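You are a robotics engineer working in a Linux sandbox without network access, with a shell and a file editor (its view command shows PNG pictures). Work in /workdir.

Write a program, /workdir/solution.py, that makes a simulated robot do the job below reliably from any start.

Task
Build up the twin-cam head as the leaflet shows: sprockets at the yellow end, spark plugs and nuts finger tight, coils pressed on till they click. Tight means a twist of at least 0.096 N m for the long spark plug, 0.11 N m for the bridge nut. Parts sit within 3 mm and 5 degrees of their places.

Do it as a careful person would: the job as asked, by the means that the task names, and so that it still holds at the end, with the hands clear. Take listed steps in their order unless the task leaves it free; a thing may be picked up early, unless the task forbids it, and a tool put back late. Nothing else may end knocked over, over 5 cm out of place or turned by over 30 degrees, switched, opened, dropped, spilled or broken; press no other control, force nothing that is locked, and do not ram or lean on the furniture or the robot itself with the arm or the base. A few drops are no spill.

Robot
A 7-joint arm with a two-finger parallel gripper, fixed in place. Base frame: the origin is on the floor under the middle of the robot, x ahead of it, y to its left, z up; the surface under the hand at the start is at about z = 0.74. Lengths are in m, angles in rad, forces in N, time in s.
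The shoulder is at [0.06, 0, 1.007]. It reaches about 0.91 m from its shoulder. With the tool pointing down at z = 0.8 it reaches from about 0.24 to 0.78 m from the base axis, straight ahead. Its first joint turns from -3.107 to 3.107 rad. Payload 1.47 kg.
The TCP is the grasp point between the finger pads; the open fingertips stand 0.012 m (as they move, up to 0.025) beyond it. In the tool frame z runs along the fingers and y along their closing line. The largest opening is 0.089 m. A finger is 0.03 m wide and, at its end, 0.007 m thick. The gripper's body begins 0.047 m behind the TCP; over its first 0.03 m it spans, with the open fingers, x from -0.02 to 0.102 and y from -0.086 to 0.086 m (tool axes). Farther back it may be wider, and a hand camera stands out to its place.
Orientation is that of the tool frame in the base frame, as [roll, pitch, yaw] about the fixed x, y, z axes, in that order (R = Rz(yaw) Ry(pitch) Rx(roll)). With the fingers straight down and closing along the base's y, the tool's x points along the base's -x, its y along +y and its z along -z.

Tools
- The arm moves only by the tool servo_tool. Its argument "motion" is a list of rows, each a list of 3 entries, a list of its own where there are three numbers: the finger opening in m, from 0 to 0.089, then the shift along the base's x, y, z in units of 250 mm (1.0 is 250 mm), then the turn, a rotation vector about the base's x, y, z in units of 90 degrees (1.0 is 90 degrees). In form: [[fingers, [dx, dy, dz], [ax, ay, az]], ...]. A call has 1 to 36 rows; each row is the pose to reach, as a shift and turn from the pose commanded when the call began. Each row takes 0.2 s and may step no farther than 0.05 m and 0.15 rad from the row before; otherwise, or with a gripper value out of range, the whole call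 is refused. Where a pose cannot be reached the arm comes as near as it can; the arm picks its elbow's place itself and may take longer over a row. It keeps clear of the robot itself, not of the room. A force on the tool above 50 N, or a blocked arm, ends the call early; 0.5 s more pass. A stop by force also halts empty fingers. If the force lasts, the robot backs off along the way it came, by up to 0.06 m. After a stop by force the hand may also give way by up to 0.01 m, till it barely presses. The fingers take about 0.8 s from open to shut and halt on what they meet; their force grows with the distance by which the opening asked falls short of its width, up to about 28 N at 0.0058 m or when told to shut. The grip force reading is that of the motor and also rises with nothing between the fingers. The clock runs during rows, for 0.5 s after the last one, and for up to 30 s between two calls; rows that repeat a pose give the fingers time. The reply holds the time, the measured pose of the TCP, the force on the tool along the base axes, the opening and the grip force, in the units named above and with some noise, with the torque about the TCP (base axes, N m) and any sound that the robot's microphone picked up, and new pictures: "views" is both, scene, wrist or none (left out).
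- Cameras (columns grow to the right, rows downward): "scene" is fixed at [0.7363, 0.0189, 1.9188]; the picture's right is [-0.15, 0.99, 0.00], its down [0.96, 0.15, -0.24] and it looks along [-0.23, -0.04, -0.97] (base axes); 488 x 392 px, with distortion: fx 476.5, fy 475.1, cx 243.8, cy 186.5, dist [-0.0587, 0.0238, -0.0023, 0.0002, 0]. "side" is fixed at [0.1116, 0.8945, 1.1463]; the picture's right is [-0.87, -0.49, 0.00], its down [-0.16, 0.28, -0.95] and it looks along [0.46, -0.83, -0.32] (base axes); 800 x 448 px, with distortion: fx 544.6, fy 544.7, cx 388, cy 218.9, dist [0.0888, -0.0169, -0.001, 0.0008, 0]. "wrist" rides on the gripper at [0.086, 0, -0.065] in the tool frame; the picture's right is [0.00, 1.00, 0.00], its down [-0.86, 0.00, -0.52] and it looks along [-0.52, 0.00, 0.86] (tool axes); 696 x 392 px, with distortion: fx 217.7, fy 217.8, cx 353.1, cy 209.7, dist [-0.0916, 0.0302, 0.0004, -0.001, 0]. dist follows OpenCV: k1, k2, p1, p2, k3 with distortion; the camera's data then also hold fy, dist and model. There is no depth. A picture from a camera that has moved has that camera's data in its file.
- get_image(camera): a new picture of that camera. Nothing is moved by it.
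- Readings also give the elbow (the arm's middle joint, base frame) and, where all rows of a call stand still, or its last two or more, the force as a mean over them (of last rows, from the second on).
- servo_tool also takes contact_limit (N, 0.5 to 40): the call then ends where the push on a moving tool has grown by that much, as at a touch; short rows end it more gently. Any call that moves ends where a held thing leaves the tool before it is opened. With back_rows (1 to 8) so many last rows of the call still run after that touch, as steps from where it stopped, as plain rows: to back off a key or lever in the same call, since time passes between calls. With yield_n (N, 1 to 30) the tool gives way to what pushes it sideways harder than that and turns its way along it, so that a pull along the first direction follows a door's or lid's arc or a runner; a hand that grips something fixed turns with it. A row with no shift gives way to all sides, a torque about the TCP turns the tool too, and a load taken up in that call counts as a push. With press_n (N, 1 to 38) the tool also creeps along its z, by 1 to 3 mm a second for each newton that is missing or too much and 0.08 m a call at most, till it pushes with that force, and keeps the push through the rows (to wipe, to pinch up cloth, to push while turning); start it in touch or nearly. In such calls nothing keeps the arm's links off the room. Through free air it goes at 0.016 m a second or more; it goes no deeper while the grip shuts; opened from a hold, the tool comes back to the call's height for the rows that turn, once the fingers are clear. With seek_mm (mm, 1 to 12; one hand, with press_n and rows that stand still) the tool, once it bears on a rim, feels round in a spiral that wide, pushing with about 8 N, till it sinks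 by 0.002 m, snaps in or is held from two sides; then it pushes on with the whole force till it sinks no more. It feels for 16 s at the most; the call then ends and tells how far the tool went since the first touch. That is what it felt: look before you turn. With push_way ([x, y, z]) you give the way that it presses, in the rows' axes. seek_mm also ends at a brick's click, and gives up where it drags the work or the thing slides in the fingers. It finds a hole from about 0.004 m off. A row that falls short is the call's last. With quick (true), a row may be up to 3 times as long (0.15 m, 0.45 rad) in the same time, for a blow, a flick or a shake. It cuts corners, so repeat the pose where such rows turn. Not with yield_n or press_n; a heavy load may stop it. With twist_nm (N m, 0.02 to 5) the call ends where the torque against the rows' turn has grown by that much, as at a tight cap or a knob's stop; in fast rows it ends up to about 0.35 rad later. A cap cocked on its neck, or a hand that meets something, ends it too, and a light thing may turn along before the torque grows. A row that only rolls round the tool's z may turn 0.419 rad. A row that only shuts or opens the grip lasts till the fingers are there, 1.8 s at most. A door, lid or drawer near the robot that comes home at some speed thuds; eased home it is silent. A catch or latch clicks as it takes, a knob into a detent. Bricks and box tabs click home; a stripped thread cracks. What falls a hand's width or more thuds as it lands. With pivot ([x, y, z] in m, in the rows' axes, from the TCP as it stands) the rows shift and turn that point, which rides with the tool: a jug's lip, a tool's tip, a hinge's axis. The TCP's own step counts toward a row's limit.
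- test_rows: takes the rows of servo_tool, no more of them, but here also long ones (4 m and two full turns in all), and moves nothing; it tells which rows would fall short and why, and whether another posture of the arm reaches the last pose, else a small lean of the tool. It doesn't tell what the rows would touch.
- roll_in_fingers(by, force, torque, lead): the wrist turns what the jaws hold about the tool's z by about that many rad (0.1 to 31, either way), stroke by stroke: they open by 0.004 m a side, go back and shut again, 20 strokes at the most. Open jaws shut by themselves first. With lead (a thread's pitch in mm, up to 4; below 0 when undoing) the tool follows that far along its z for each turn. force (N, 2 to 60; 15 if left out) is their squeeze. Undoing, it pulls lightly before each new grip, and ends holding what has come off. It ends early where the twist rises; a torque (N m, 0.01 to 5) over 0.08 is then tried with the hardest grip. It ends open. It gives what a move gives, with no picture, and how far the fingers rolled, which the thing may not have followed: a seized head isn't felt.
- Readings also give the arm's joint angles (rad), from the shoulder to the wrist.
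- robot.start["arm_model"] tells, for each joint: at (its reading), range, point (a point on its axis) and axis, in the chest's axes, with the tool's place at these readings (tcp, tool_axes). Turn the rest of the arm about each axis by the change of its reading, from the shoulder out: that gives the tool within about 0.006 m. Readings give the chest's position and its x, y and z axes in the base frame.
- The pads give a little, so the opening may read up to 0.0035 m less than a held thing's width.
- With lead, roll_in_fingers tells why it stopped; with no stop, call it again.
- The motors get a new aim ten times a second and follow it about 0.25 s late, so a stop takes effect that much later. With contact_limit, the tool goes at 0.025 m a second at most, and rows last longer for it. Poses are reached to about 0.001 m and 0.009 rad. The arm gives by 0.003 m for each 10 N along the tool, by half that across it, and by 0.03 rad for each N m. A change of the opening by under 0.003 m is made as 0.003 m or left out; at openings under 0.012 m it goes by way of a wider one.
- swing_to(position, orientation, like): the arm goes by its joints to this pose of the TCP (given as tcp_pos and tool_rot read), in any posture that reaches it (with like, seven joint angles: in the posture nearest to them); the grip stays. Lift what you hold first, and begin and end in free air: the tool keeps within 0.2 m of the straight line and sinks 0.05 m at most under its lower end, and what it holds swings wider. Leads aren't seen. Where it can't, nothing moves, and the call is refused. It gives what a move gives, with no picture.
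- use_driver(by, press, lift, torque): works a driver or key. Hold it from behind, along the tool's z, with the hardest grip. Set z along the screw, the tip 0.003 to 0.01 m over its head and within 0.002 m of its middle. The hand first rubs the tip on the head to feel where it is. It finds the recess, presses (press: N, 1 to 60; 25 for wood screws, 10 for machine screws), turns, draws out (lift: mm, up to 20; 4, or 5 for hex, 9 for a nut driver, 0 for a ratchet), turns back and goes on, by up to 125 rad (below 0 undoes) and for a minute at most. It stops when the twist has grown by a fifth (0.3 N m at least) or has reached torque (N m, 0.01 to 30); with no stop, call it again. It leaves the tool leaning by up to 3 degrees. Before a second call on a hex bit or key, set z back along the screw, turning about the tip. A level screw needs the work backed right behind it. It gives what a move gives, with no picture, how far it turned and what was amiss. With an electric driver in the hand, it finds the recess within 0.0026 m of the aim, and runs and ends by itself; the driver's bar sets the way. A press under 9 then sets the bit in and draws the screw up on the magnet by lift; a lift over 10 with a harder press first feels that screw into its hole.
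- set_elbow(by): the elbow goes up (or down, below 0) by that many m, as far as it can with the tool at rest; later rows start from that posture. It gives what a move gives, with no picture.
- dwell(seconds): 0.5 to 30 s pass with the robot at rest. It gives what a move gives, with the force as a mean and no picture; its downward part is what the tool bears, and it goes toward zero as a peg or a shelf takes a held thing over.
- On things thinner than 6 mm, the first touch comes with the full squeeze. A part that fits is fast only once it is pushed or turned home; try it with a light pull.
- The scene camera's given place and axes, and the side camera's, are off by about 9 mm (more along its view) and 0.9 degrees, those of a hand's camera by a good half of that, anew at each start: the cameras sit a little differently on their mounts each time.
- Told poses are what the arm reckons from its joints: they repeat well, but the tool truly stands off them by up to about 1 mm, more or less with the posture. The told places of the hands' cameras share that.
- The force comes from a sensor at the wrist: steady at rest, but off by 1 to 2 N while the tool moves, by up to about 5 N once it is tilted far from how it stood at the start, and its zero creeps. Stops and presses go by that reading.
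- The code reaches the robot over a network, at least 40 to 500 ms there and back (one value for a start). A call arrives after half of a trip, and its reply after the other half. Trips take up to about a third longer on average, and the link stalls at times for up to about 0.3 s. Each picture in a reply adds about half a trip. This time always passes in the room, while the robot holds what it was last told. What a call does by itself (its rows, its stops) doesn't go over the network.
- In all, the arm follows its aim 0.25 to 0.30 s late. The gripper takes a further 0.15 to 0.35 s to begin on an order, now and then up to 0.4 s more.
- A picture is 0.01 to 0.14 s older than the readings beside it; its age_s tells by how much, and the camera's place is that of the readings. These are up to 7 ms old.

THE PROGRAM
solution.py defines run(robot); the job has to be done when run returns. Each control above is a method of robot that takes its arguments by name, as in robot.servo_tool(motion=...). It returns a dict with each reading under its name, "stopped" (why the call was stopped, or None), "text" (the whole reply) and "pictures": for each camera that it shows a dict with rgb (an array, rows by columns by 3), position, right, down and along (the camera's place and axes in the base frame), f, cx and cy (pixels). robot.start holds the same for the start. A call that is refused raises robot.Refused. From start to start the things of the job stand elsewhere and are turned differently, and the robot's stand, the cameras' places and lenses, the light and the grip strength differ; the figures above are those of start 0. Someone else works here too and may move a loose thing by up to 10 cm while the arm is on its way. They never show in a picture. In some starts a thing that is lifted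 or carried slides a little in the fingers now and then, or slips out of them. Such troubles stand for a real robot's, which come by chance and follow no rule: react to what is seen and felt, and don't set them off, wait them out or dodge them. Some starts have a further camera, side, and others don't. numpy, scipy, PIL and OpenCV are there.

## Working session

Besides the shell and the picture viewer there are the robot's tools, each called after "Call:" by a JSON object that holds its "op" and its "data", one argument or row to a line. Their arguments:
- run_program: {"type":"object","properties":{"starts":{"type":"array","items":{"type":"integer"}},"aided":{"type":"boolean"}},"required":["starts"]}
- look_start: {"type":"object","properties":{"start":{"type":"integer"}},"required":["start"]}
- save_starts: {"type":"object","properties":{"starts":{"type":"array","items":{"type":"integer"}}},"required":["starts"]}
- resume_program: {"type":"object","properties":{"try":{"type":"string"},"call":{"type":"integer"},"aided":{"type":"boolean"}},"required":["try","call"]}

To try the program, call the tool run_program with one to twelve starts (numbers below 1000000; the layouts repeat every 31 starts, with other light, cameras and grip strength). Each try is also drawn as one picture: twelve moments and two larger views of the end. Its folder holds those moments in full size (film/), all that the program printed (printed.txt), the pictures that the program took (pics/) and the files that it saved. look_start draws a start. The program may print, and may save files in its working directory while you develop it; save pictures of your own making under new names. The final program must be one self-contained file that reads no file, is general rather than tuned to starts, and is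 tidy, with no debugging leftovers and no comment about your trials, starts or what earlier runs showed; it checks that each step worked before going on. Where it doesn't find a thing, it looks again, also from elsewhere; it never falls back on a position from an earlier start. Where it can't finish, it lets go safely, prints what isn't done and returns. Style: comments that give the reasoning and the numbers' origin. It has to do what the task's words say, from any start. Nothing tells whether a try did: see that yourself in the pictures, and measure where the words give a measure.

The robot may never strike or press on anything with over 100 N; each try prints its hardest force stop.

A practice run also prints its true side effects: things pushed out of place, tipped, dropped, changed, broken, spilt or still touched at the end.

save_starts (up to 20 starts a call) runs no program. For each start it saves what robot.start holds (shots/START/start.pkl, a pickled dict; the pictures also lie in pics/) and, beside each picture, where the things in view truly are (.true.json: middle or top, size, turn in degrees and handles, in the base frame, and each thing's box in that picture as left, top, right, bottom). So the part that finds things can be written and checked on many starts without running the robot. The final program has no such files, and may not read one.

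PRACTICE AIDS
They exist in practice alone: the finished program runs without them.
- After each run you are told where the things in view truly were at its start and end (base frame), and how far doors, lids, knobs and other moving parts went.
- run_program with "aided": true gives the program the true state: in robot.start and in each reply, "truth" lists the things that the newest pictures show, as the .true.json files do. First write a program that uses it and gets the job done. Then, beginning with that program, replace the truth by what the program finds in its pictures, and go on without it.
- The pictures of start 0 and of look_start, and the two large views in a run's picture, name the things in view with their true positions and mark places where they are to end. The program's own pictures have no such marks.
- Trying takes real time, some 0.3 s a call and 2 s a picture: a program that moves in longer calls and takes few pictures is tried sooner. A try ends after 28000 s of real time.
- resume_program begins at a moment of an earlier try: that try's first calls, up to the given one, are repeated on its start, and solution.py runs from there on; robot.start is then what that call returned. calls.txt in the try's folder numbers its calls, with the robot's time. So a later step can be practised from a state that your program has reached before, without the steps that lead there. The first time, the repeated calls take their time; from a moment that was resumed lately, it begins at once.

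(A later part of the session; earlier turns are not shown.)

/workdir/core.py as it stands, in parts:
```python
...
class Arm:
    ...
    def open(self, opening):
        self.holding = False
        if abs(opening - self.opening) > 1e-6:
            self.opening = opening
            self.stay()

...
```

```bash
cd /workdir && sed -n 1760,2180p core.py
```

```text
                will_tip = self.righting(thing, grip)[1] > 0.1
                for goal in self.places_aside(thing, grip):
                    if stretch(goal @ grip.tool) < 0.78 if will_tip else self.is_good_place(thing, goal, seat):
                        return grip, goal
                    makeshifts.append((stretch(thing.pose @ grip.tool) - stretch(goal @ grip.tool), grip, goal))
        return max(makeshifts, key=lambda makeshift: makeshift[0])[1:]

    def pushes(self, thing, hull):
        """Options for the shut fingers to pass through where the thing lies: with the way, and the length that frees it best."""
        solids, free = self.obstacles(thing), np.minimum(self.open_mat(thing), 0.05)
        middle = np.r_[thing.pose[:2, 3], max(hull[:, 2].min() + 0.003, thing.pose[2, 3] - 0.005)]
        nearest = min(distance(hull, solids).min(), 0) - 0.002
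        corners = np.array(list(product(both(15), both(8), [TIP]))) * MM
        for angle in heading(self.head.pose) + np.array(ROUND) * DEG:
            way = turn(Z, angle)[:3, 0]
            lengths = takewhile(lambda s: distance(hull + s * way, solids).min() > nearest, np.arange(1, 19) * 0.01)
            gain, length = max([(0, 0)] + [(np.mean(free[self.plan.cells(hull + s * way)] - free[self.plan.cells(hull)]) - s / 40, s)
                                           for s in lengths])
            for aside, yaw, pitch, roll in PUSHES if gain > 0.001 else ():
                tool = (pose(middle, Z * angle) @ shift(y=aside) @ turn(Z, yaw * DEG) @ DOWN @ turn(X, roll * DEG)
                        @ turn(Y, pitch * DEG) @ shift(z=-TIP))
                tool[2, 3] += middle[2] - apply(tool, corners)[:, 2].min()
                times_tried = sum(norm(np.cross((tool - T)[:3, 3], way)) < 0.004 and norm(spin(tool, T)) < 0.3 for T in thing.tried)
                yield (abs(pitch) + abs(roll)) / 50 + abs(aside) / 15 - gain / 0.01 + times_tried, tool, 0, (tool, way, length)

    def way_to_shove(self, thing):
        """For a thing too near something else for any grip: the path on which the shut fingers push it toward open mat.

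        They have to cover 4 mm of it at least. It need not go straight, as it is looked at again afterwards."""
        solids, hull = self.obstacles(thing), apply(thing.pose, thing.part.hull)
        steps = np.arange(0, 0.2, 0.004)
        for tool, way, length in self.ranked(list(self.pushes(thing, hull)), solids, 1, 40, FULL_TWIST):
            fingers = placed(tool, [box((-15, 15), (-10, 10), (TIP - 42, TIP))])
            gaps = np.array([distance(hull + s * way, fingers).min() for s in steps])
            if gaps.min() > -0.004:
                continue
            behind = steps[gaps < 0.003].max() + 0.004
            path = [pose(s * way) @ tool for s in np.linspace(-behind, length + 0.005 - behind, 9)]
            if (is_approachable(path[0], FULL_TWIST) and self.room(path[0], 0, solids + thing.solids, 60)[0] > 0.001
                    and all(in_reach(T, FULL_TWIST) and self.room(T, 0, solids, 60)[0] > 0.001 for T in path)):
                return path
        return None


# ---------------------------------------------------------------- the job

class Builder(Planner):
    def __init__(self, arm):
        super().__init__(arm)
        self.held = self.grip = None        # the thing keeps the pose that it was taken from
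        self.lost = None                    # as it was last seen

    def choose(self, seat):
        """The thing to go for: one that lies on the head, else the nearest that can go straight to the seat."""
        if not self.loose(seat.part) and not self.search(seat.part):
            raise Missing(f"no {seat.part.name} is to be seen")
        things = sorted(self.loose(seat.part), key=lambda thing: apart(thing.pose, self.head.pose @ seat.pose))
        for suits in (self.is_over_head, lambda thing: self.mounting_grip(thing, seat),
                      lambda thing: any(self.picks(thing, grips_for(thing))), lambda thing: True):
            for thing in filter(suits, things):
                return thing
        return None

    def take(self, thing, grip, views):
        arm, opening = self.arm, (grip.width + grip.spare) * MM
        thing.tried.append(thing.pose @ grip.tool)
        self.travel(thing.pose @ grip.tool @ shift(z=-60), opening)
        view = arm.look()
        if self.matched(thing, thing, [view], 3)[0] > 0.3:
            thing.pose = self.matched(thing, thing, views + [view], 2)[1].pose
        elif len(thing.tried) == 1 and not thing.kind.stances:
            raise Trouble(f"the {thing.kind.name} has been moved")
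        tool = thing.pose @ grip.tool
        arm.move(tool @ shift(z=-45), speed=0.1)
        if arm.feel(tool):
            if apply(inv(arm.tool), tool[:3, 3])[2] > 0.0015:
                raise Trouble(f"the fingers touched something beside the {thing.kind.name}")
            grip = replace(grip, tool=grip.tool @ shift(z=-2))      # they only brushed what it lies on
            tool = thing.pose @ grip.tool
        arm.settle(tool)
        arm.shut()
        gap = arm.gap / MM
        if abs(gap - grip.width) > grip.slack:
            arm.open(opening)
            raise Gone(thing) if gap < 4 else Trouble(f"the fingers shut to {gap:.0f} mm on the {thing.kind.name}")
        self.things.remove(thing)
        self.hold(thing, grip)
        # What has slid while it was drawn out may still stick in its rack, and would drag that along.
        self.check_grip(arm.move(*climb(tool, tool[2, 3] + 0.014 + self.depth_in_holder(tool)), speed=0.15, look=True))
        if thing.part is PLUG and arm.gap / MM < gap - 1:
            raise Trouble("the spark plug has slid down to its terminal")

    def depth_in_holder(self, tool):
        """In a rack or cradle the held thing lies below their tops."""
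        return np.clip(self.sunk(apply(tool, self.carried), self.relief()), 0, 0.045)

    def hold(self, thing, grip):
        self.held, self.grip = thing, grip
        slides = (0, PLUG_SLIDE) if thing.part is PLUG else (0,)
        self.carried = np.vstack([apply(inv(grip.tool) @ shift(z=-mm), thing.part.hull) for mm in slides])

    def let_go(self, by, T):
        thing = self.held
        thing.kind, thing.pose = FALLEN[thing.part], T
        self.things.append(thing)
        self.held = self.carried = None
        self.arm.open(min(self.arm.gap + by * MM, OPEN))
        return thing

    def put_down(self, goal):
        tool = goal @ self.grip.tool
        self.carry(raised(tool, 12 + self.depth_in_holder(tool) / MM))
        self.arm.feel(raised(tool, -4), force=4)
        self.let_go(self.grip.spare, goal)
        self.arm.back_off()

    def shove(self, thing):
        arm, path = self.arm, self.way_to_shove(thing)
        if path is None:
            thing.refusals += 1
            raise Trouble(f"there is no way to take the {thing.kind.name}")
        thing.tried.append(path[0])
        self.travel(path[0] @ shift(z=-60), 0.0)
        if not arm.feel(path[0]):
            arm.feel(path[-1], force=8)
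            thing.kind, thing.pose = FALLEN[thing.part], pose((arm.tool - path[0])[:3, 3]) @ thing.pose
        arm.move(arm.tool @ shift(z=-60), speed=0.08)
        arm.back_off()

    def check_grip(self, view):
        """Things may slide between the pads: downward, round the closing line, and a camshaft round its length.

        One picture tells that to about 2 mm and 3 degrees, unless the fingers hide too much; the rest is left to the touch."""
        tool, kind = self.arm.tool, FALLEN[self.held.part]
        if kind.part in (PLUG, TAPPET, NUT):
            return
        pads, T = tool @ shift(z=TIP - 8), tool @ inv(self.grip.tool)
        rolls = kind.part in CAMSHAFTS and self.grip.mounts
        guesses = [raised(T, -mm) for mm in range(-5, 31 if kind.part is COIL else 11, 5)]
        guesses += [pads @ turn(Y, angle * DEG) @ inv(pads) @ T for angle in both(6, 12)]
        guesses += [T @ turn(X, angle * DEG) for angle in both(25) * rolls]
        _, unmoved = fit(kind, T, [view], loose=(0.7, 0.5, 0.7, 0, 1, 0), axes=pads, start=2)
        found, share = max((fit(kind, guess, [view], loose=(3, 0.5, 3, 8 * rolls, 5, 0), axes=pads, start=5)
                            for guess in guesses), key=lambda result: result[1])
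        is_clearly_better = share > max(unmoved + (0.04 if rolls else 0.2), 0.55)
        if is_clearly_better and (apart(found, T) > 0.002 or norm(spin(found, T)) > 3 * DEG):
            self.hold(self.held, replace(self.grip, tool=inv(found) @ tool))

    def insert(self, seat):
        """Lowers the held thing onto its seat by touch; where it stops on a rim, the hand feels round for the way in."""
        arm, T = self.arm, self.way_onto(seat, self.grip)
        if T is None:
            raise Trouble("there is no room for the hand at the seat")
        self.check_grip(self.carry(raised(T @ self.grip.tool, seat.entry + 10)))
        goal = T @ self.grip.tool
        arm.move(raised(goal, seat.entry + 6), speed=0.08)
        arm.feel(raised(goal, seat.entry + 3), raised(goal, -6))
        if arm.tool[2, 3] - goal[2, 3] > min(2, seat.entry / 2) * MM:
            arm.stay(2, press_n=8, seek_mm=4, push_way=[0, 0, -1])
            arm.feel(raised(arm.tool, -6 - (arm.tool[2, 3] - goal[2, 3]) / MM))
        height = (arm.tool[2, 3] - goal[2, 3]) / MM
        if not -5 < height < max(2.5, seat.entry / 2):
            arm.move(raised(arm.tool, seat.entry + 12 - height), speed=0.08)
            raise Trouble(f"the {seat.part.name} stops {height:.0f} mm from its seat")
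        if seat.part is NUT:        # it sits loosely on the stud's tip till its thread has caught
            self.held.rolled = np.clip(2.6 - twist(arm.tool), 0.2, 2)
            arm.send(arm.rows_along([arm.tool @ turn(Z, self.held.rolled)], 0.1)[1:], arm.tool, press_n=3)
        felt = arm.tool @ inv(self.grip.tool)
        self.let_go(seat.release, pose((*felt[:2, 3], T[2, 3]), Z * heading(T))).seat = seat

    def bring(self, seat):
        """Puts a thing on the seat or, if it lies badly for that, turns it or lays it handier."""
        thing = self.choose(seat)
        if thing is None:           # the search found it in a seat
            return
        views = self.locate(thing)
        if thing.seat:
            return
        grip = self.mounting_grip(thing, seat)
        if grip:
            self.take(thing, grip, views)
            return self.insert(seat)
        grip, goal = self.moving_grip(thing, seat)
        if grip:
            self.take(thing, grip, views)
            thing.tried.append(goal)
            return self.put_down(goal)
        self.shove(thing)

    def free_sector(self, thing, centre, gap):
        """The longest stroke round the centre that meets nothing: the hand's offset from it, and the twists at both ends.

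        Beside a sprocket the fingers' corners pass only if the nut sits off their middle. The lightest touch would
        turn the camshaft, so the margin is the widest that leaves a whole stroke."""
        twists, offsets, solids = np.arange(-152, 153, 4) * DEG, (0, 5, -5), self.obstacles(thing)
        rooms = np.array([[self.room(centre @ turn(Z, a - twist(centre)) @ shift(x=offset), gap, solids)[0] for a in twists]
                          for offset in offsets])
        for margin in np.arange(2, -1.1, -0.5) * MM:
            strokes = [(offset, low, high) for offset, clear in zip(offsets, rooms > margin)
                       for low, high in twists[np.flatnonzero(np.diff(np.r_[0, clear, 0])).reshape(-1, 2) - (0, 1)]
                       if high - low > WHOLE_STROKE]
            if strokes:
                return max(strokes, key=lambda s: s[2] - s[1] - abs(s[1] + s[2]) / 200 - abs(s[0]) / 15)
        raise Trouble("there is no room to turn the fingers")

    def stroke(self, back, ahead, gap, limit):
        """Goes back with open fingers and ahead with shut ones; tells whether the twist reached the limit, if there is one."""
        arm = self.arm
        back, ahead = back + back[-1:], ahead + ahead[-1:]      # quick rows cut corners
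        opened, shut = [gap * MM] * len(back), [0.0] * len(ahead)
        if limit:
            stopped = arm.send(back, back[0], opened, quick=True) or arm.send(ahead, ahead[0], shut, twist_nm=limit)
        else:
            stopped = arm.send(back + ahead, back[0], opened + shut, quick=True)
        if stopped and "torque" not in stopped:
            raise Trouble(stopped)
        return bool(stopped)

    def screw(self, thing):
        """Runs a plug or nut down its thread by its hexagon: quickly, and the last 2 rad slowly, till the twist rises.

        Pads that chatter over the corners pass on only about 0.1 N m, and twice that on the flats,
        so one more whole stroke follows."""
        arm, (turns, tips, gap) = self.arm, THREADS[thing.part]
        length, seat = 2 * np.pi * turns, self.head.pose @ thing.seat.pose
        top = raised(pose((*thing.pose[:2, 3], seat[2, 3])), tips + TIP) @ DOWN
        offset, low, high = self.free_sector(thing, raised(top, -turns * PITCH), gap)

        def at(angle, rolled):
            return raised(top, -min(rolled, length) * PITCH / (2 * np.pi)) @ turn(Z, angle - twist(top)) @ shift(x=offset)

        start = at((low + high) / 2, thing.rolled)
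        if apart(arm.tool, start @ shift(x=-offset)) > 0.005 or arm.tool[2, 2] > -0.995:
            arm.back_off()
            self.travel(raised(start, 65), (gap + 2) * MM)
            if arm.feel(start):
                raise Trouble(f"the fingers touched something beside the {thing.kind.name}")
        origin, is_home = arm.tool, False
        while thing.rolled < 1.7 * length:
            is_quick, now = thing.rolled < length - 2.7, twist(origin)
            first = low + (now - low) % (np.pi / 3)     # where the pads meet the flats again
            if high - first < (0.7 if is_quick else WHOLE_STROKE):
                first = low
            angle = min(high - first, length - 2 - thing.rolled if is_quick else WHOLE_STROKE)
            back = [at(a, thing.rolled) for a in np.linspace(now, first, int(abs(now - first) / 0.4) + 2)[1:]]
            ahead = [at(first + a, thing.rolled + a) for a in np.linspace(0, angle, int(angle / (0.4 if is_quick else 0.07)) + 2)]
            has_risen = self.stroke([origin] + back, ahead, gap, None if is_quick else MOST_TWIST if is_home else HOME_TWIST)
            if arm.gap < 0.007:
                raise Gone(thing)
            if is_home:
                thing.pose = raised(seat, -turns * PITCH)
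                return arm.open(gap * MM)
            # The thread now holds the hand, so what it misses its pose by is not sag, and must not be made up for.
            origin, is_home = arm.tool if has_risen else ahead[-1], has_risen
            thing.rolled += angle
            # The arm gives by 0.15 mm for each N across it, so the push along the closing line tells how far it is off.
            top[:3, 3] += origin[:3, 1] * (origin[:3, 1] @ arm.reply["wrist_force"]) * 0.15 * MM / 2
        raise Trouble("the thread does not come tight")

    def line_up(self, coil):
        """Turns the coil on its plug, by the flats of its head, till the connector points the right way.

        Pictures tell its yaw only to 4 degrees, but it comes out of the pads true to 1, so it is turned at least once."""
        arm, goal = self.arm, self.head.pose @ coil.seat.pose
        for _ in range(4):
            views = [self.look_at(apply(goal, 0.03 * Z), goal[:3, :3] @ way, 0.17) for way in ((0.6, 0.5, 1), (0.6, -0.5, 1))]
            share, found = self.matched(Thing(STANDING_COIL, coil.pose), coil, views, 4)
            if share < 0.3:
                return self.confirm(coil)
            self.adopt(coil, found, views)
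            off = wrapped(heading(coil.pose) - heading(goal))
            if coil.is_squared and abs(off) < 6 * DEG:
                return
            # Pads that meet its corners would not turn it, so they have to meet its flats.
            tools = [goal @ turn(Z, off) @ grip.tool for grip in grips_for(coil) if grip.cost == 0]
            strokes = [(tool, tool @ turn(Z, np.clip(twist(tool) + off, -2.6, 2.6) - twist(tool))) for tool in tools]
            tool, end = min(strokes, key=lambda stroke: max(abs(twist(T)) for T in stroke))
            self.travel(raised(tool, 45), 0.046)
            if arm.feel(tool):
                raise Trouble("the fingers touched the coil's top")
            arm.open(0.0)
            arm.move(*arc(arm.tool, end))
            arm.settle(end)
            coil.pose, coil.is_squared = arm.tool @ inv(tool) @ goal @ turn(Z, off), True
            arm.open(0.046)
            arm.back_off()
        raise Trouble("the coil does not line up")

    def press_on(self, coil):
        """Presses the coil home with the shut fingertips, no harder than it takes: pads on its sides would slide."""
        arm = self.arm
        top = pose(apply(self.head.pose @ coil.seat.pose, (47 + TIP) * MM * Z), Z * bearing(coil.pose)) @ DOWN
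        self.travel(raised(top, 30), 0.0)
        arm.feel(raised(top, -6))
        arm.heard = ""
        for force in (15, 23, 31, 38):
            arm.stay(6, press_n=force)
            coil.has_clicked = "snap" in arm.heard or "click" in arm.heard
            if coil.has_clicked:
                return arm.back_off()
        raise Trouble("the coil does not click")

    def turn_by_sprocket(self, cam, angle):
        """Pinches the sprocket's top 6 mm and leans the hand round with it, within the 18 degrees between nut and bridge."""
        arm, axle = self.arm, self.head.pose @ cam.seat.pose
        pinch = min((shift(x=115, z=SPROCKET - 6 + TIP) @ turn(Z, a * DEG) @ DOWN for a in both(90)), key=lambda T: abs(twist(axle @ T)))
        leans = np.copysign(5 * DEG, cam.seat.pose[1, 3]) + np.linspace(-0.5, 0.5, 9) * np.clip(angle, -18 * DEG, 18 * DEG)
        path = [axle @ turn(X, lean) @ pinch for lean in leans]
        self.travel(path[0] @ shift(z=-30), 0.013)
        if not arm.feel(path[0]):
            arm.open(0.0)
            arm.move(*path[1:])
            arm.open(0.013)
        arm.back_off()

    def level_lobes(self, cam):
        """A camshaft turns freely. If its lobes' noses no longer lie level, which pictures tell to a degree, it is turned back."""
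        goal = self.head.pose @ cam.seat.pose
        guesses = [Thing(cam.kind, goal @ turn(X, a * DEG)) for a in [0] + both(12, 24, 36)]
        for _ in range(6):
            views = [self.look_at(apply(goal, 0.045 * end * X), goal[:3, :3] @ (0.8 * end, side, 1), 0.15)
                     for end, side in ((-1, -0.4), (-1, 0.4), (1, 0.4), (1, -0.4))]
            _, found = max((self.matched(guess, cam, views, 3, (2, 1, 1, 10, 0, 0)) for guess in guesses), key=lambda match: match[0])
            angle = spin(found.pose, goal) @ goal[:3, 0]
            if abs(angle) < 3.2 * DEG:
                return
            self.turn_by_sprocket(cam, angle)
        raise Trouble(f"the lobes of the {cam.kind.name} do not lie level")

    def confirm(self, thing):
        """Looks whether a thing that was let go on its seat sits there, the right way up."""
        seat = thing.seat
        views = [self.look_over()] + self.look_round(thing, (90,))
        share, found = self.matched(thing, thing, views, 4, (2, 2, 3, 0, 0, 1))
        if thing.part is TAPPET:
            found.pose = turned_to_shim(found.pose, views)
        if thing.part in CAMSHAFTS:
            found.pose = turned_to_sprocket(found.pose, views)
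        if share < 0.4 or not self.sits(found, seat):
            thing.seat = None
            self.examine(thing, views)
            if thing.seat is not seat:
                raise Trouble(f"the {thing.kind.name} does not sit")
        return views[0]

    def finish(self, thing):
        if thing.part in THREADS:
            self.screw(thing)
        self.arm.back_off()
        if thing.part is COIL:
            self.line_up(thing)
            if not thing.has_clicked:
                self.press_on(thing)
                self.line_up(thing)
        self.overview = self.look_over() if thing.part in (PLUG, NUT, COIL) else self.confirm(thing)

    def free_hand(self):
        """After trouble: a thing that is still held goes back to where it came from, and the hand draws clear."""
        arm = self.arm
        if self.held and arm.holding:
            return self.put_down(self.held.pose)
        if self.held:
            self.lost = Thing(FALLEN[self.held.part], arm.tool @ inv(self.grip.tool))
            self.held = self.carried = None
        if arm.opening == 0:
            arm.open(min(arm.gap + 0.008, OPEN))
        if not self.is_clear([arm.tool], 0.015):
            arm.back_off()

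    def fill(self, seat):
        """Tries till the seat is filled. What goes missing is looked for at once, as it may lie in the way."""
        went_well = True
        for _ in range(20):
            try:
                if not went_well:
                    self.free_hand()
                went_well = True
                if self.lost:
                    lost, self.lost = self.lost, None
                    self.search(lost.part, lost)
                if not self.on(seat):
                    self.bring(seat)
                if self.on(seat):
                    return self.finish(self.on(seat))
            except Trouble as trouble:
                print(f"{seat.part.name}: {trouble}")
                went_well = False
                if isinstance(trouble, Gone):
                    self.things.remove(trouble.thing)
                    self.lost = trouble.thing
        raise Trouble(f"giving up on the {seat.part.name}")

    def withdraw(self):
        """Lets go of whatever is held, no higher than on what is beneath it, and takes the hand up."""
        with suppress(Trouble):
            self.free_hand()
        with suppress(Trouble):
            if self.held and self.arm.holding:
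                self.arm.feel(raised(self.arm.tool, (self.table - self.arm.tool[2, 3]) / MM), force=4)
                self.let_go(10, self.arm.tool @ inv(self.grip.tool))
        with suppress(Trouble):
            self.arm.rise(self.table + 0.3)


def run(robot):
    builder = Builder(Arm(robot))
    undone = [seat.part.name for seat in SEATS] + ["levelling the cam lobes"]
    try:
        builder.survey()
        builder.overview = builder.look_over()
        for seat in SEATS:
            builder.fill(seat)
            undone.pop(0)
        for seat in SEATS:
            if seat.part in CAMSHAFTS:
                builder.level_lobes(builder.on(seat))
        undone.pop(0)
    except Exception as reason:         # whatever went wrong, the hand has to end safe
        print(reason)
    builder.withdraw()
    print("Not done: " + ", ".join(undone) if undone else "The head is built up.")
```

```bash
cd /workdir && (python3 -m pyflakes core.py 2>&1 | head); python3 - <<'E'
import ast,re
src=open('/workdir/core.py').read()
t=ast.parse(src)
names=set()
for n in ast.walk(t):
    if isinstance(n,(ast.FunctionDef,ast.ClassDef)): names.add(n.name)
for n in t.body:
    if isinstance(n,ast.Assign):
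        for x in ast.walk(n):
            if isinstance(x,ast.Name) and isinstance(x.ctx,ast.Store): names.add(x.id)
    if isinstance(n,(ast.Import,ast.ImportFrom)):
        for a in n.names: names.add(a.asname or a.name)
print([n for n in names if len(re.findall(r'\b'+re.escape(n)+r'\b',src))<2])
E
cp core.py solution.py; cp -r src src_045; md5sum solution.py; df -h /workdir | tail -1
```

```text
python3.13: No module named pyflakes
['__post_init__']
8122659e122b2c2d329270e99da1759a  solution.py
/dev/vda        252G   17G   65G  21% /
```

Call:
{"op": "run_program", "data": {
  "starts": [21,22,23,24,25]
}}

```text
start 21: the program ran to its end; ended at 2219 s after 894 calls; force stops 0; side effects: none; picture: runs/045_start21/film.png
truly, at the start (base frame, m): bucket tappet middle [0.592, 0.196, 0.753], turned -170.0 degrees; bucket tappet middle [0.771, 0.224, 0.753], turned 122.0 degrees; bucket tappet middle [0.426, 0.017, 0.753], turned -10.0 degrees; bucket tappet middle [0.568, 0.333, 0.753], turned 178.0 degrees; bucket tappet middle [0.743, 0.341, 0.753], turned 143.0 degrees; bucket tappet middle [0.689, -0.159, 0.753], turned -178.0 degrees; bucket tappet middle [0.545, 0.113, 0.753], turned -153.0 degrees; bucket tappet middle [0.413, 0.106, 0.753], turned 59.0 degrees; inlet camshaft middle [0.604, -0.439, 0.783], turned -74.0 degrees; exhaust camshaft middle [0.688, -0.406, 0.783], turned -74.0 degrees; cam bridge middle [0.575, 0.39, 0.752], turned -95.0 degrees; cam bridge middle [0.455, 0.18, 0.752], turned -85.0 degrees; long spark plug middle [0.407, -0.23, 0.788], turned -86.0 degrees; long spark plug middle [0.411, -0.29, 0.788], turned -86.0 degrees; pencil coil middle [0.474, -0.351, 0.754], turned -103.0 degrees;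 pencil coil middle [0.45, -0.407, 0.76], turned 41.0 degrees
truly, at the end (base frame, m): bucket tappet middle [0.525, -0.043, 0.819], turned 99.0 degrees; bucket tappet middle [0.525, -0.159, 0.819], turned 1.0 degrees; bucket tappet middle [0.525, -0.078, 0.819], turned -41.0 degrees; bucket tappet middle [0.615, -0.042, 0.819], turned -138.0 degrees; bucket tappet middle [0.615, -0.158, 0.819], turned 37.0 degrees; bucket tappet middle [0.525, -0.123, 0.819], turned -168.0 degrees; bucket tappet middle [0.615, -0.123, 0.819], turned 39.0 degrees; inlet camshaft middle [0.525, -0.118, 0.847], turned -90.0 degrees; exhaust camshaft middle [0.615, -0.109, 0.847], turned -90.0 degrees; cam bridge middle [0.569, -0.192, 0.86], turned -90.0 degrees; cam bridge middle [0.57, -0.008, 0.86], turned -90.0 degrees; long spark plug middle [0.57, -0.06, 0.848], turned -56.0 degrees; long spark plug middle [0.57, -0.14, 0.848], turned -56.0 degrees; pencil coil middle [0.563, -0.06, 0.894], turned -90.0 degrees; pencil coil middle [0.563, -0.14, 0.894], turned -90.0 degrees; bridge nut middle [0.501, -0.008, 0.876], turned 19.0 degrees
The head is built up.

start 22: the program ran to its end; ended at 2632 s after 1181 calls; force stops 0; side effects: none; picture: runs/045_start22/film.png
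truly, at the start (base frame, m): bucket tappet middle [0.674, 0.202, 0.753], turned -133.0 degrees; bucket tappet middle [0.345, 0.417, 0.753], turned -47.0 degrees; bucket tappet middle [0.672, 0.301, 0.753], turned 148.0 degrees; bucket tappet middle [0.558, 0.474, 0.753], turned -114.0 degrees; bucket tappet middle [0.331, -0.098, 0.753], turned -107.0 degrees; bucket tappet middle [0.31, 0.297, 0.753], turned -75.0 degrees; bucket tappet middle [0.358, 0.23, 0.753], turned -128.0 degrees; bucket tappet middle [0.633, 0.369, 0.753], turned -100.0 degrees; inlet camshaft middle [0.467, -0.3, 0.783], turned -101.0 degrees; exhaust camshaft middle [0.557, -0.308, 0.783], turned -101.0 degrees; cam bridge middle [0.331, 0.169, 0.752], turned -81.0 degrees; cam bridge middle [0.304, 0.069, 0.752], turned -55.0 degrees; long spark plug middle [0.317, -0.202, 0.788], turned -86.0 degrees; long spark plug middle [0.321, -0.262, 0.788], turned -86.0 degrees; pencil coil middle [0.258, -0.315, 0.76], turned -162.0 degrees; pencil coil middle [0.331, -0.448, 0.762], turned -59.0 degrees
truly, at the end (base frame, m): bucket tappet middle [0.515, -0.028, 0.819], turned -148.0 degrees; bucket tappet middle [0.515, 0.008, 0.819], turned -31.0 degrees; bucket tappet middle [0.515, -0.072, 0.819], turned 118.0 degrees; bucket tappet middle [0.425, -0.108, 0.819], turned 96.0 degrees; bucket tappet middle [0.425, -0.028, 0.819], turned -107.0 degrees; bucket tappet middle [0.425, -0.072, 0.819], turned -120.0 degrees; bucket tappet middle [0.515, -0.108, 0.819], turned -78.0 degrees; bucket tappet middle [0.425, 0.008, 0.819], turned 160.0 degrees; inlet camshaft middle [0.425, -0.068, 0.847], turned -90.0 degrees; exhaust camshaft middle [0.515, -0.06, 0.847], turned -90.0 degrees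; cam bridge middle [0.469, -0.142, 0.86], turned -90.0 degrees; cam bridge middle [0.47, 0.041, 0.86], turned -90.0 degrees; long spark plug middle [0.47, -0.01, 0.848], turned -41.0 degrees; long spark plug middle [0.47, -0.09, 0.848], turned -56.0 degrees; pencil coil middle [0.463, -0.09, 0.894], turned -90.0 degrees; pencil coil middle [0.464, -0.01, 0.894], turned -90.0 degrees
tappet: it slipped out of the fingers
tappet: it slipped out of the fingers
The head is built up.

start 23: the program ran to its end; ended at 2355 s after 967 calls; force stops 0; side effects: none; picture: runs/045_start23/film.png
truly, at the start (base frame, m): bucket tappet middle [0.463, 0.443, 0.753], turned -176.0 degrees; bucket tappet middle [0.476, 0.177, 0.753], turned -166.0 degrees; bucket tappet middle [0.483, 0.27, 0.753], turned 166.0 degrees; bucket tappet middle [0.562, 0.459, 0.753], turned -71.0 degrees; bucket tappet middle [0.737, 0.118, 0.753], turned 69.0 degrees; bucket tappet middle [0.527, 0.386, 0.753], turned 5.0 degrees; bucket tappet middle [0.824, 0.319, 0.753], turned 26.0 degrees; bucket tappet middle [0.809, 0.227, 0.753], turned 178.0 degrees; inlet camshaft middle [0.57, -0.363, 0.783], turned -90.0 degrees; exhaust camshaft middle [0.709, -0.342, 0.764], turned 95.0 degrees; cam bridge middle [0.421, 0.032, 0.752], turned 11.0 degrees; cam bridge middle [0.381, 0.322, 0.752], turned -176.0 degrees; long spark plug middle [0.44, -0.249, 0.788], turned -105.0 degrees; long spark plug middle [0.424, -0.307, 0.788], turned -105.0 degrees; pencil coil middle [0.427, -0.388, 0.764], turned -8.0 degrees; pencil coil middle [0.431, -0.453, 0.762], turned 29.0 degrees
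truly, at the end (base frame, m): bucket tappet middle [0.525, 0.007, 0.819], turned 64.0 degrees; bucket tappet middle [0.615, -0.028, 0.819], turned 169.0 degrees; bucket tappet middle [0.525, -0.072, 0.819], turned 137.0 degrees; bucket tappet middle [0.615, 0.008, 0.819], turned -41.0 degrees; bucket tappet middle [0.525, -0.028, 0.819], turned 8.0 degrees; bucket tappet middle [0.615, -0.073, 0.819], turned -39.0 degrees; bucket tappet middle [0.615, -0.108, 0.819], turned -78.0 degrees; bucket tappet middle [0.525, -0.108, 0.819], turned -91.0 degrees; inlet camshaft middle [0.525, -0.068, 0.847], turned -90.0 degrees; exhaust camshaft middle [0.615, -0.06, 0.847], turned -90.0 degrees; cam bridge middle [0.569, 0.042, 0.86], turned 90.0 degrees; cam bridge middle [0.569, -0.142, 0.86], turned 90.0 degrees; long spark plug middle [0.57, -0.01, 0.848], turned -75.0 degrees; long spark plug middle [0.57, -0.09, 0.848], turned -74.0 degrees; pencil coil middle [0.563, -0.09, 0.894], turned -90.0 degrees; pencil coil middle [0.563, -0.01, 0.894], turned -90.0 degrees
tappet: the tappet is not where it was expected
The head is built up.

start 24: the program ran to its end; ended at 2530 s after 1169 calls; force stops 0; side effects: none; picture: runs/045_start24/film.png
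truly, at the start (base frame, m): bucket tappet middle [0.714, 0.133, 0.753], turned 118.0 degrees; bucket tappet middle [0.589, -0.107, 0.753], turned -94.0 degrees; bucket tappet middle [0.316, 0.099, 0.753], turned 109.0 degrees; bucket tappet middle [0.419, 0.208, 0.753], turned -96.0 degrees; bucket tappet middle [0.695, 0.255, 0.753], turned 151.0 degrees; bucket tappet middle [0.353, -0.197, 0.753], turned 132.0 degrees; bucket tappet middle [0.592, -0.327, 0.753], turned -158.0 degrees; bucket tappet middle [0.637, -0.026, 0.753], turned 54.0 degrees; inlet camshaft middle [0.472, -0.504, 0.783], turned -100.0 degrees; exhaust camshaft middle [0.562, -0.511, 0.783], turned -100.0 degrees; cam bridge middle [0.3, -0.052, 0.752], turned 128.0 degrees; cam bridge middle [0.331, 0.037, 0.752], turned -94.0 degrees; long spark plug middle [0.369, -0.383, 0.788], turned -96.0 degrees; long spark plug middle [0.363, -0.442, 0.788], turned -96.0 degrees; pencil coil middle [0.264, -0.548, 0.754], turned -104.0 degrees; pencil coil middle [0.294, -0.669, 0.754], turned 149.0 degrees
truly, at the end (base frame, m): bucket tappet middle [0.515, -0.142, 0.819], turned 27.0 degrees; bucket tappet middle [0.515, -0.178, 0.819], turned -140.0 degrees; bucket tappet middle [0.425, -0.142, 0.819], turned 19.0 degrees; bucket tappet middle [0.425, -0.258, 0.819], turned 109.0 degrees; bucket tappet middle [0.515, -0.258, 0.819], turned 62.0 degrees; bucket tappet middle [0.425, -0.178, 0.819], turned 116.0 degrees; bucket tappet middle [0.425, -0.222, 0.819], turned 143.0 degrees; bucket tappet middle [0.515, -0.222, 0.819], turned 54.0 degrees; inlet camshaft middle [0.425, -0.218, 0.847], turned -90.0 degrees; exhaust camshaft middle [0.515, -0.21, 0.847], turned -90.0 degrees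; cam bridge middle [0.47, -0.108, 0.86], turned 90.0 degrees; cam bridge middle [0.471, -0.292, 0.86], turned -90.0 degrees; long spark plug middle [0.47, -0.16, 0.848], turned -65.0 degrees; long spark plug middle [0.47, -0.24, 0.848], turned -68.0 degrees; pencil coil middle [0.463, -0.16, 0.894], turned -89.0 degrees; pencil coil middle [0.463, -0.24, 0.894], turned -90.0 degrees
tappet: it slipped out of the fingers
tappet: it slipped out of the fingers
tappet: it slipped out of the fingers
tappet: it slipped out of the fingers
nut: the nut is not where it was expected
The head is built up.

start 25: the program ran to its end; ended at 2101 s after 911 calls; force stops 0; side effects: none; picture: runs/045_start25/film.png
truly, at the start (base frame, m): bucket tappet middle [0.771, 0.251, 0.753], turned 116.0 degrees; bucket tappet middle [0.498, 0.308, 0.753], turned -152.0 degrees; bucket tappet middle [0.447, 0.38, 0.753], turned 58.0 degrees; bucket tappet middle [0.391, 0.414, 0.753], turned -156.0 degrees; bucket tappet middle [0.746, 0.365, 0.753], turned -14.0 degrees; bucket tappet middle [0.7, -0.172, 0.753], turned -138.0 degrees; bucket tappet middle [0.443, 0.437, 0.753], turned 179.0 degrees; bucket tappet middle [0.691, -0.021, 0.753], turned 114.0 degrees; inlet camshaft middle [0.583, -0.418, 0.783], turned -74.0 degrees; exhaust camshaft middle [0.667, -0.385, 0.783], turned -74.0 degrees; cam bridge middle [0.404, 0.085, 0.752], turned 53.0 degrees; cam bridge middle [0.451, 0.197, 0.752], turned -80.0 degrees; long spark plug middle [0.384, -0.22, 0.788], turned -89.0 degrees; long spark plug middle [0.386, -0.28, 0.788], turned -89.0 degrees; pencil coil middle [0.371, -0.396, 0.766], turned -179.0 degrees; pencil coil middle [0.397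, -0.516, 0.754], turned 92.0 degrees
truly, at the end (base frame, m): bucket tappet middle [0.525, -0.108, 0.819], turned 177.0 degrees; bucket tappet middle [0.525, -0.072, 0.819], turned 179.0 degrees; bucket tappet middle [0.615, -0.073, 0.819], turned 13.0 degrees; bucket tappet middle [0.525, 0.007, 0.819], turned 84.0 degrees; bucket tappet middle [0.615, -0.108, 0.819], turned -121.0 degrees; bucket tappet middle [0.615, -0.028, 0.819], turned -141.0 degrees; bucket tappet middle [0.615, 0.008, 0.819], turned -151.0 degrees; bucket tappet middle [0.525, -0.029, 0.819], turned 128.0 degrees; inlet camshaft middle [0.525, -0.068, 0.847], turned -90.0 degrees; exhaust camshaft middle [0.615, -0.06, 0.847], turned -90.0 degrees; cam bridge middle [0.571, 0.042, 0.86], turned -90.0 degrees; cam bridge middle [0.57, -0.142, 0.86], turned -90.0 degrees; long spark plug middle [0.57, -0.01, 0.848], turned -58.0 degrees; long spark plug middle [0.57, -0.09, 0.848], turned -59.0 degrees; pencil coil middle [0.564, -0.01, 0.894], turned -90.0 degrees; pencil coil middle [0.563, -0.09, 0.894], turned -90.0 degrees
The head is built up.
```

View /workdir/runs/045_start21/film.png

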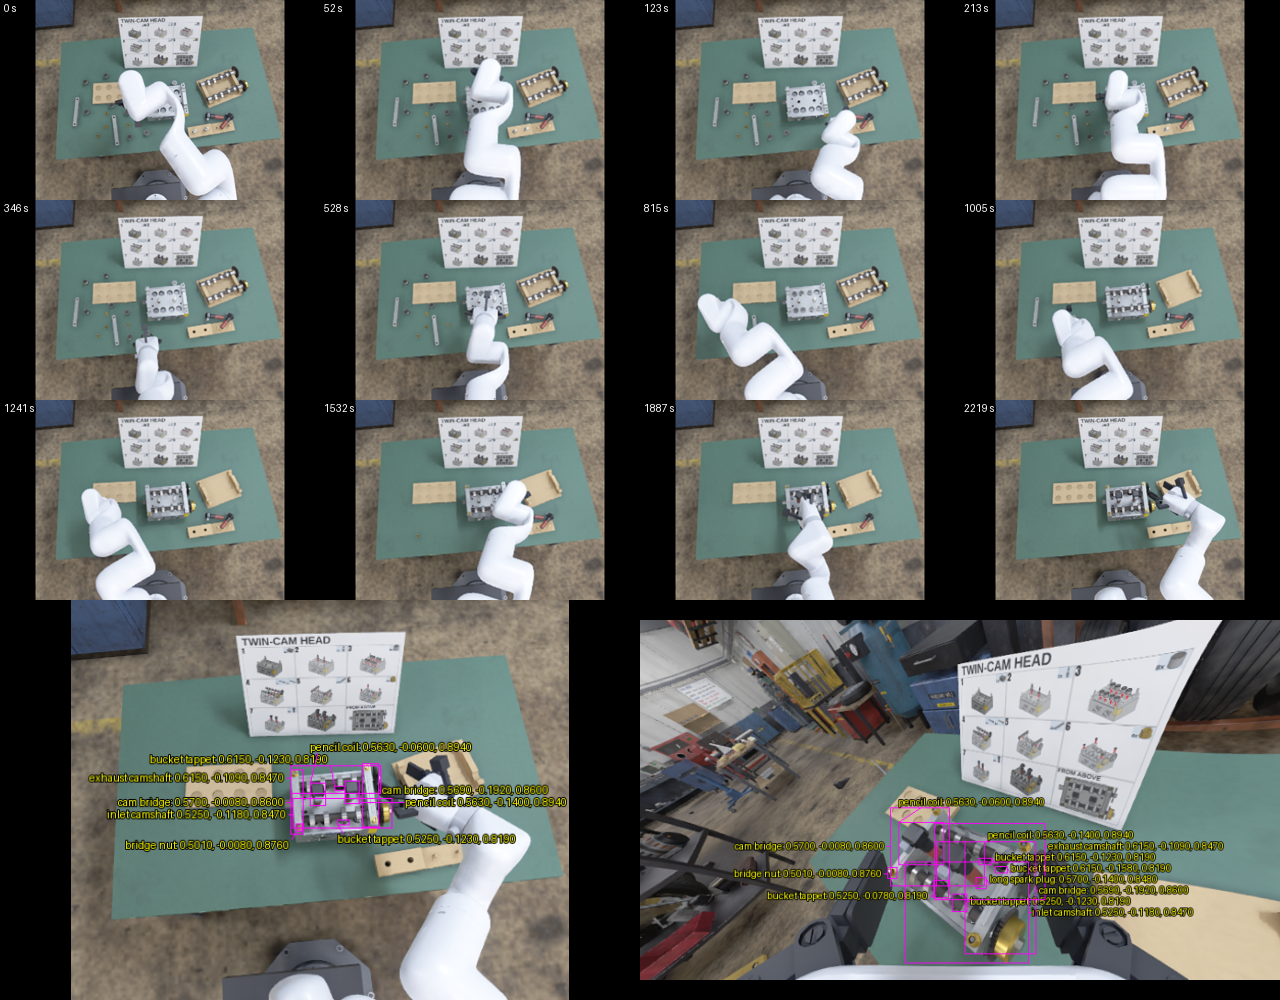

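```bash
cd /workdir; ls runs/045_start21 runs/045_start21/film; ls runs/045_start21/pics | tail -8; tail -5 runs/045_start21/calls.txt | cut -c1-400; cat fin.py | head -60
```

```text
runs/045_start21:
calls.txt
film
film.png
pics
printed.txt
solution.py

runs/045_start21/film:
00_0s.png
01_52s.png
02_123s.png
03_213s.png
04_346s.png
05_528s.png
06_815s.png
07_1005s.png
08_1241s.png
09_1532s.png
10_1887s.png
11_2219s.png
949_wrist.json
949_wrist.png
953_wrist.json
953_wrist.png
958_wrist.json
958_wrist.png
960_wrist.json
960_wrist.png
890 2208.7 s servo_tool
891 2209.8 s servo_tool
892 2214.7 s servo_tool
893 2215.7 s servo_tool
894 2219.1 s servo_tool
"""end state + troubles of runs"""
import sys,pickle,re,numpy as np
for run in sys.argv[1:]:
    L=pickle.load(open(f'/workdir/runs/{run}/log.pkl','rb')); t=L['views'][-1]['truth']
    txt=open(f'/workdir/runs/{run}/log.txt').read()
    print('==',run,'views',len(L['views']),'real',sum(map(int,re.findall(r' real (\d+)',txt))))
    if t: print('  tilts',[(x['name'][:6],x['tilt']) for x in t if x['tilt'] or 'shaft' in x['name']])
    print('  rolled',[float(x) for x in re.findall(r'   screw .*?\] ([\d.]+) \[',txt)])
    seen=[]
    for l in txt.split('\n'):
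        if re.search('TROUBLE|CHANGED|REFUSED|out of reach|>> search|limit at|Traceback|crack',l):
            l=re.sub(' +',' ',l)[:150]
            if l[:40] not in seen[-1:]: print('  ',l)
            seen.append(l[:40])
```

```bash
cd /workdir && cat > endpics.py <<'E'
import sys,glob,re,cv2,numpy as np
rows=[]
for run in sys.argv[2:]:
    fs=sorted(glob.glob(f'/workdir/runs/{run}/pics/*_wrist.png'),key=lambda f:int(re.findall(r'(\d+)_wrist',f)[0]))
    ims=[cv2.imread(fs[k])[20:380,130:570] for k in (-9,-8,-6,-3)]
    r=np.hstack(ims); cv2.putText(r,run,(5,20),0,0.7,(0,255,255),2); rows.append(r)
cv2.imwrite(sys.argv[1],np.vstack(rows))
E
python3 endpics.py /tmp/e1.png 045_start21 045_start22 045_start23; python3 endpics.py /tmp/e2.png 045_start24 045_start25
```

```text
(no output)
```

View /tmp/e1.png

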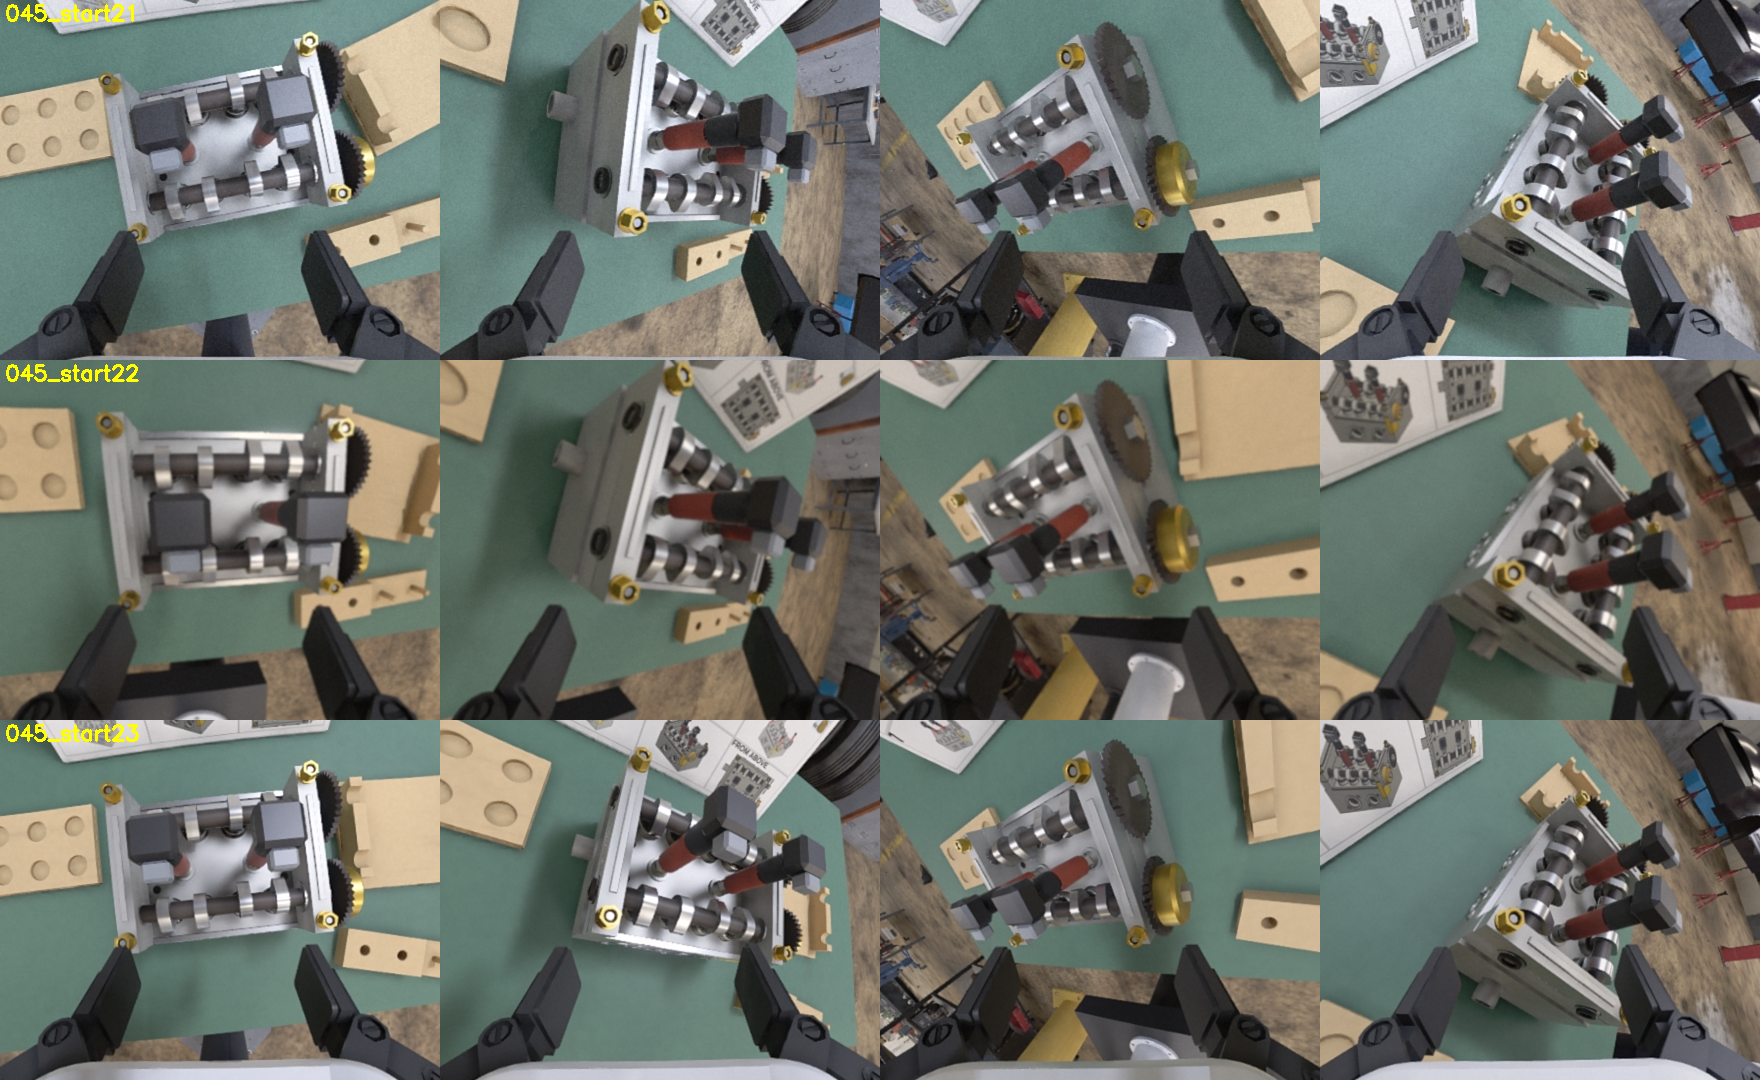

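View /tmp/e2.png

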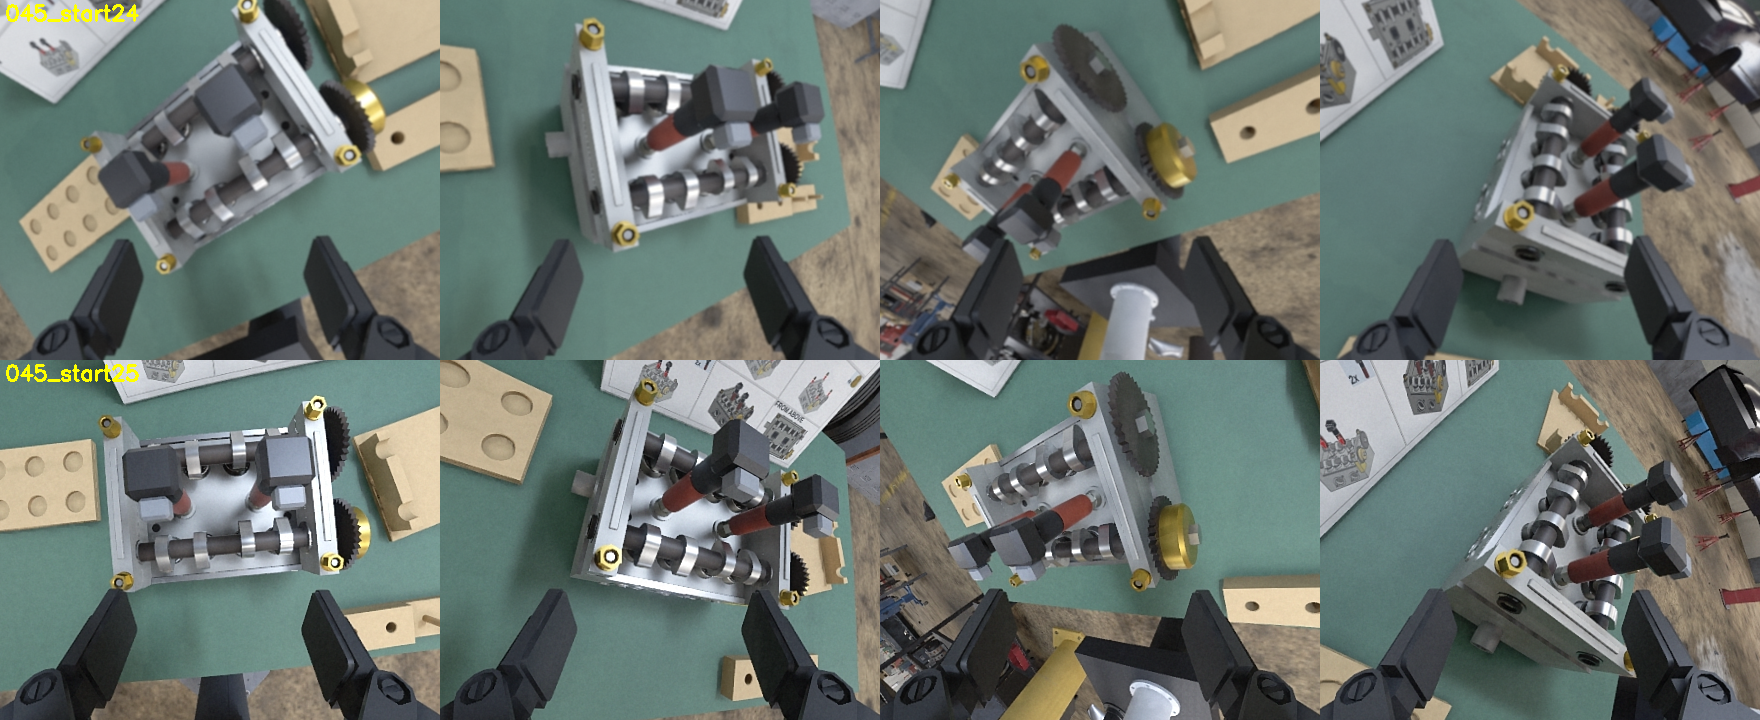

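```bash
cd /workdir; md5sum solution.py core.py; ls runs | tail -7
```

```text
8122659e122b2c2d329270e99da1759a  solution.py
8122659e122b2c2d329270e99da1759a  core.py
044_start108
044_start110
045_start21
045_start22
045_start23
045_start24
045_start25
```

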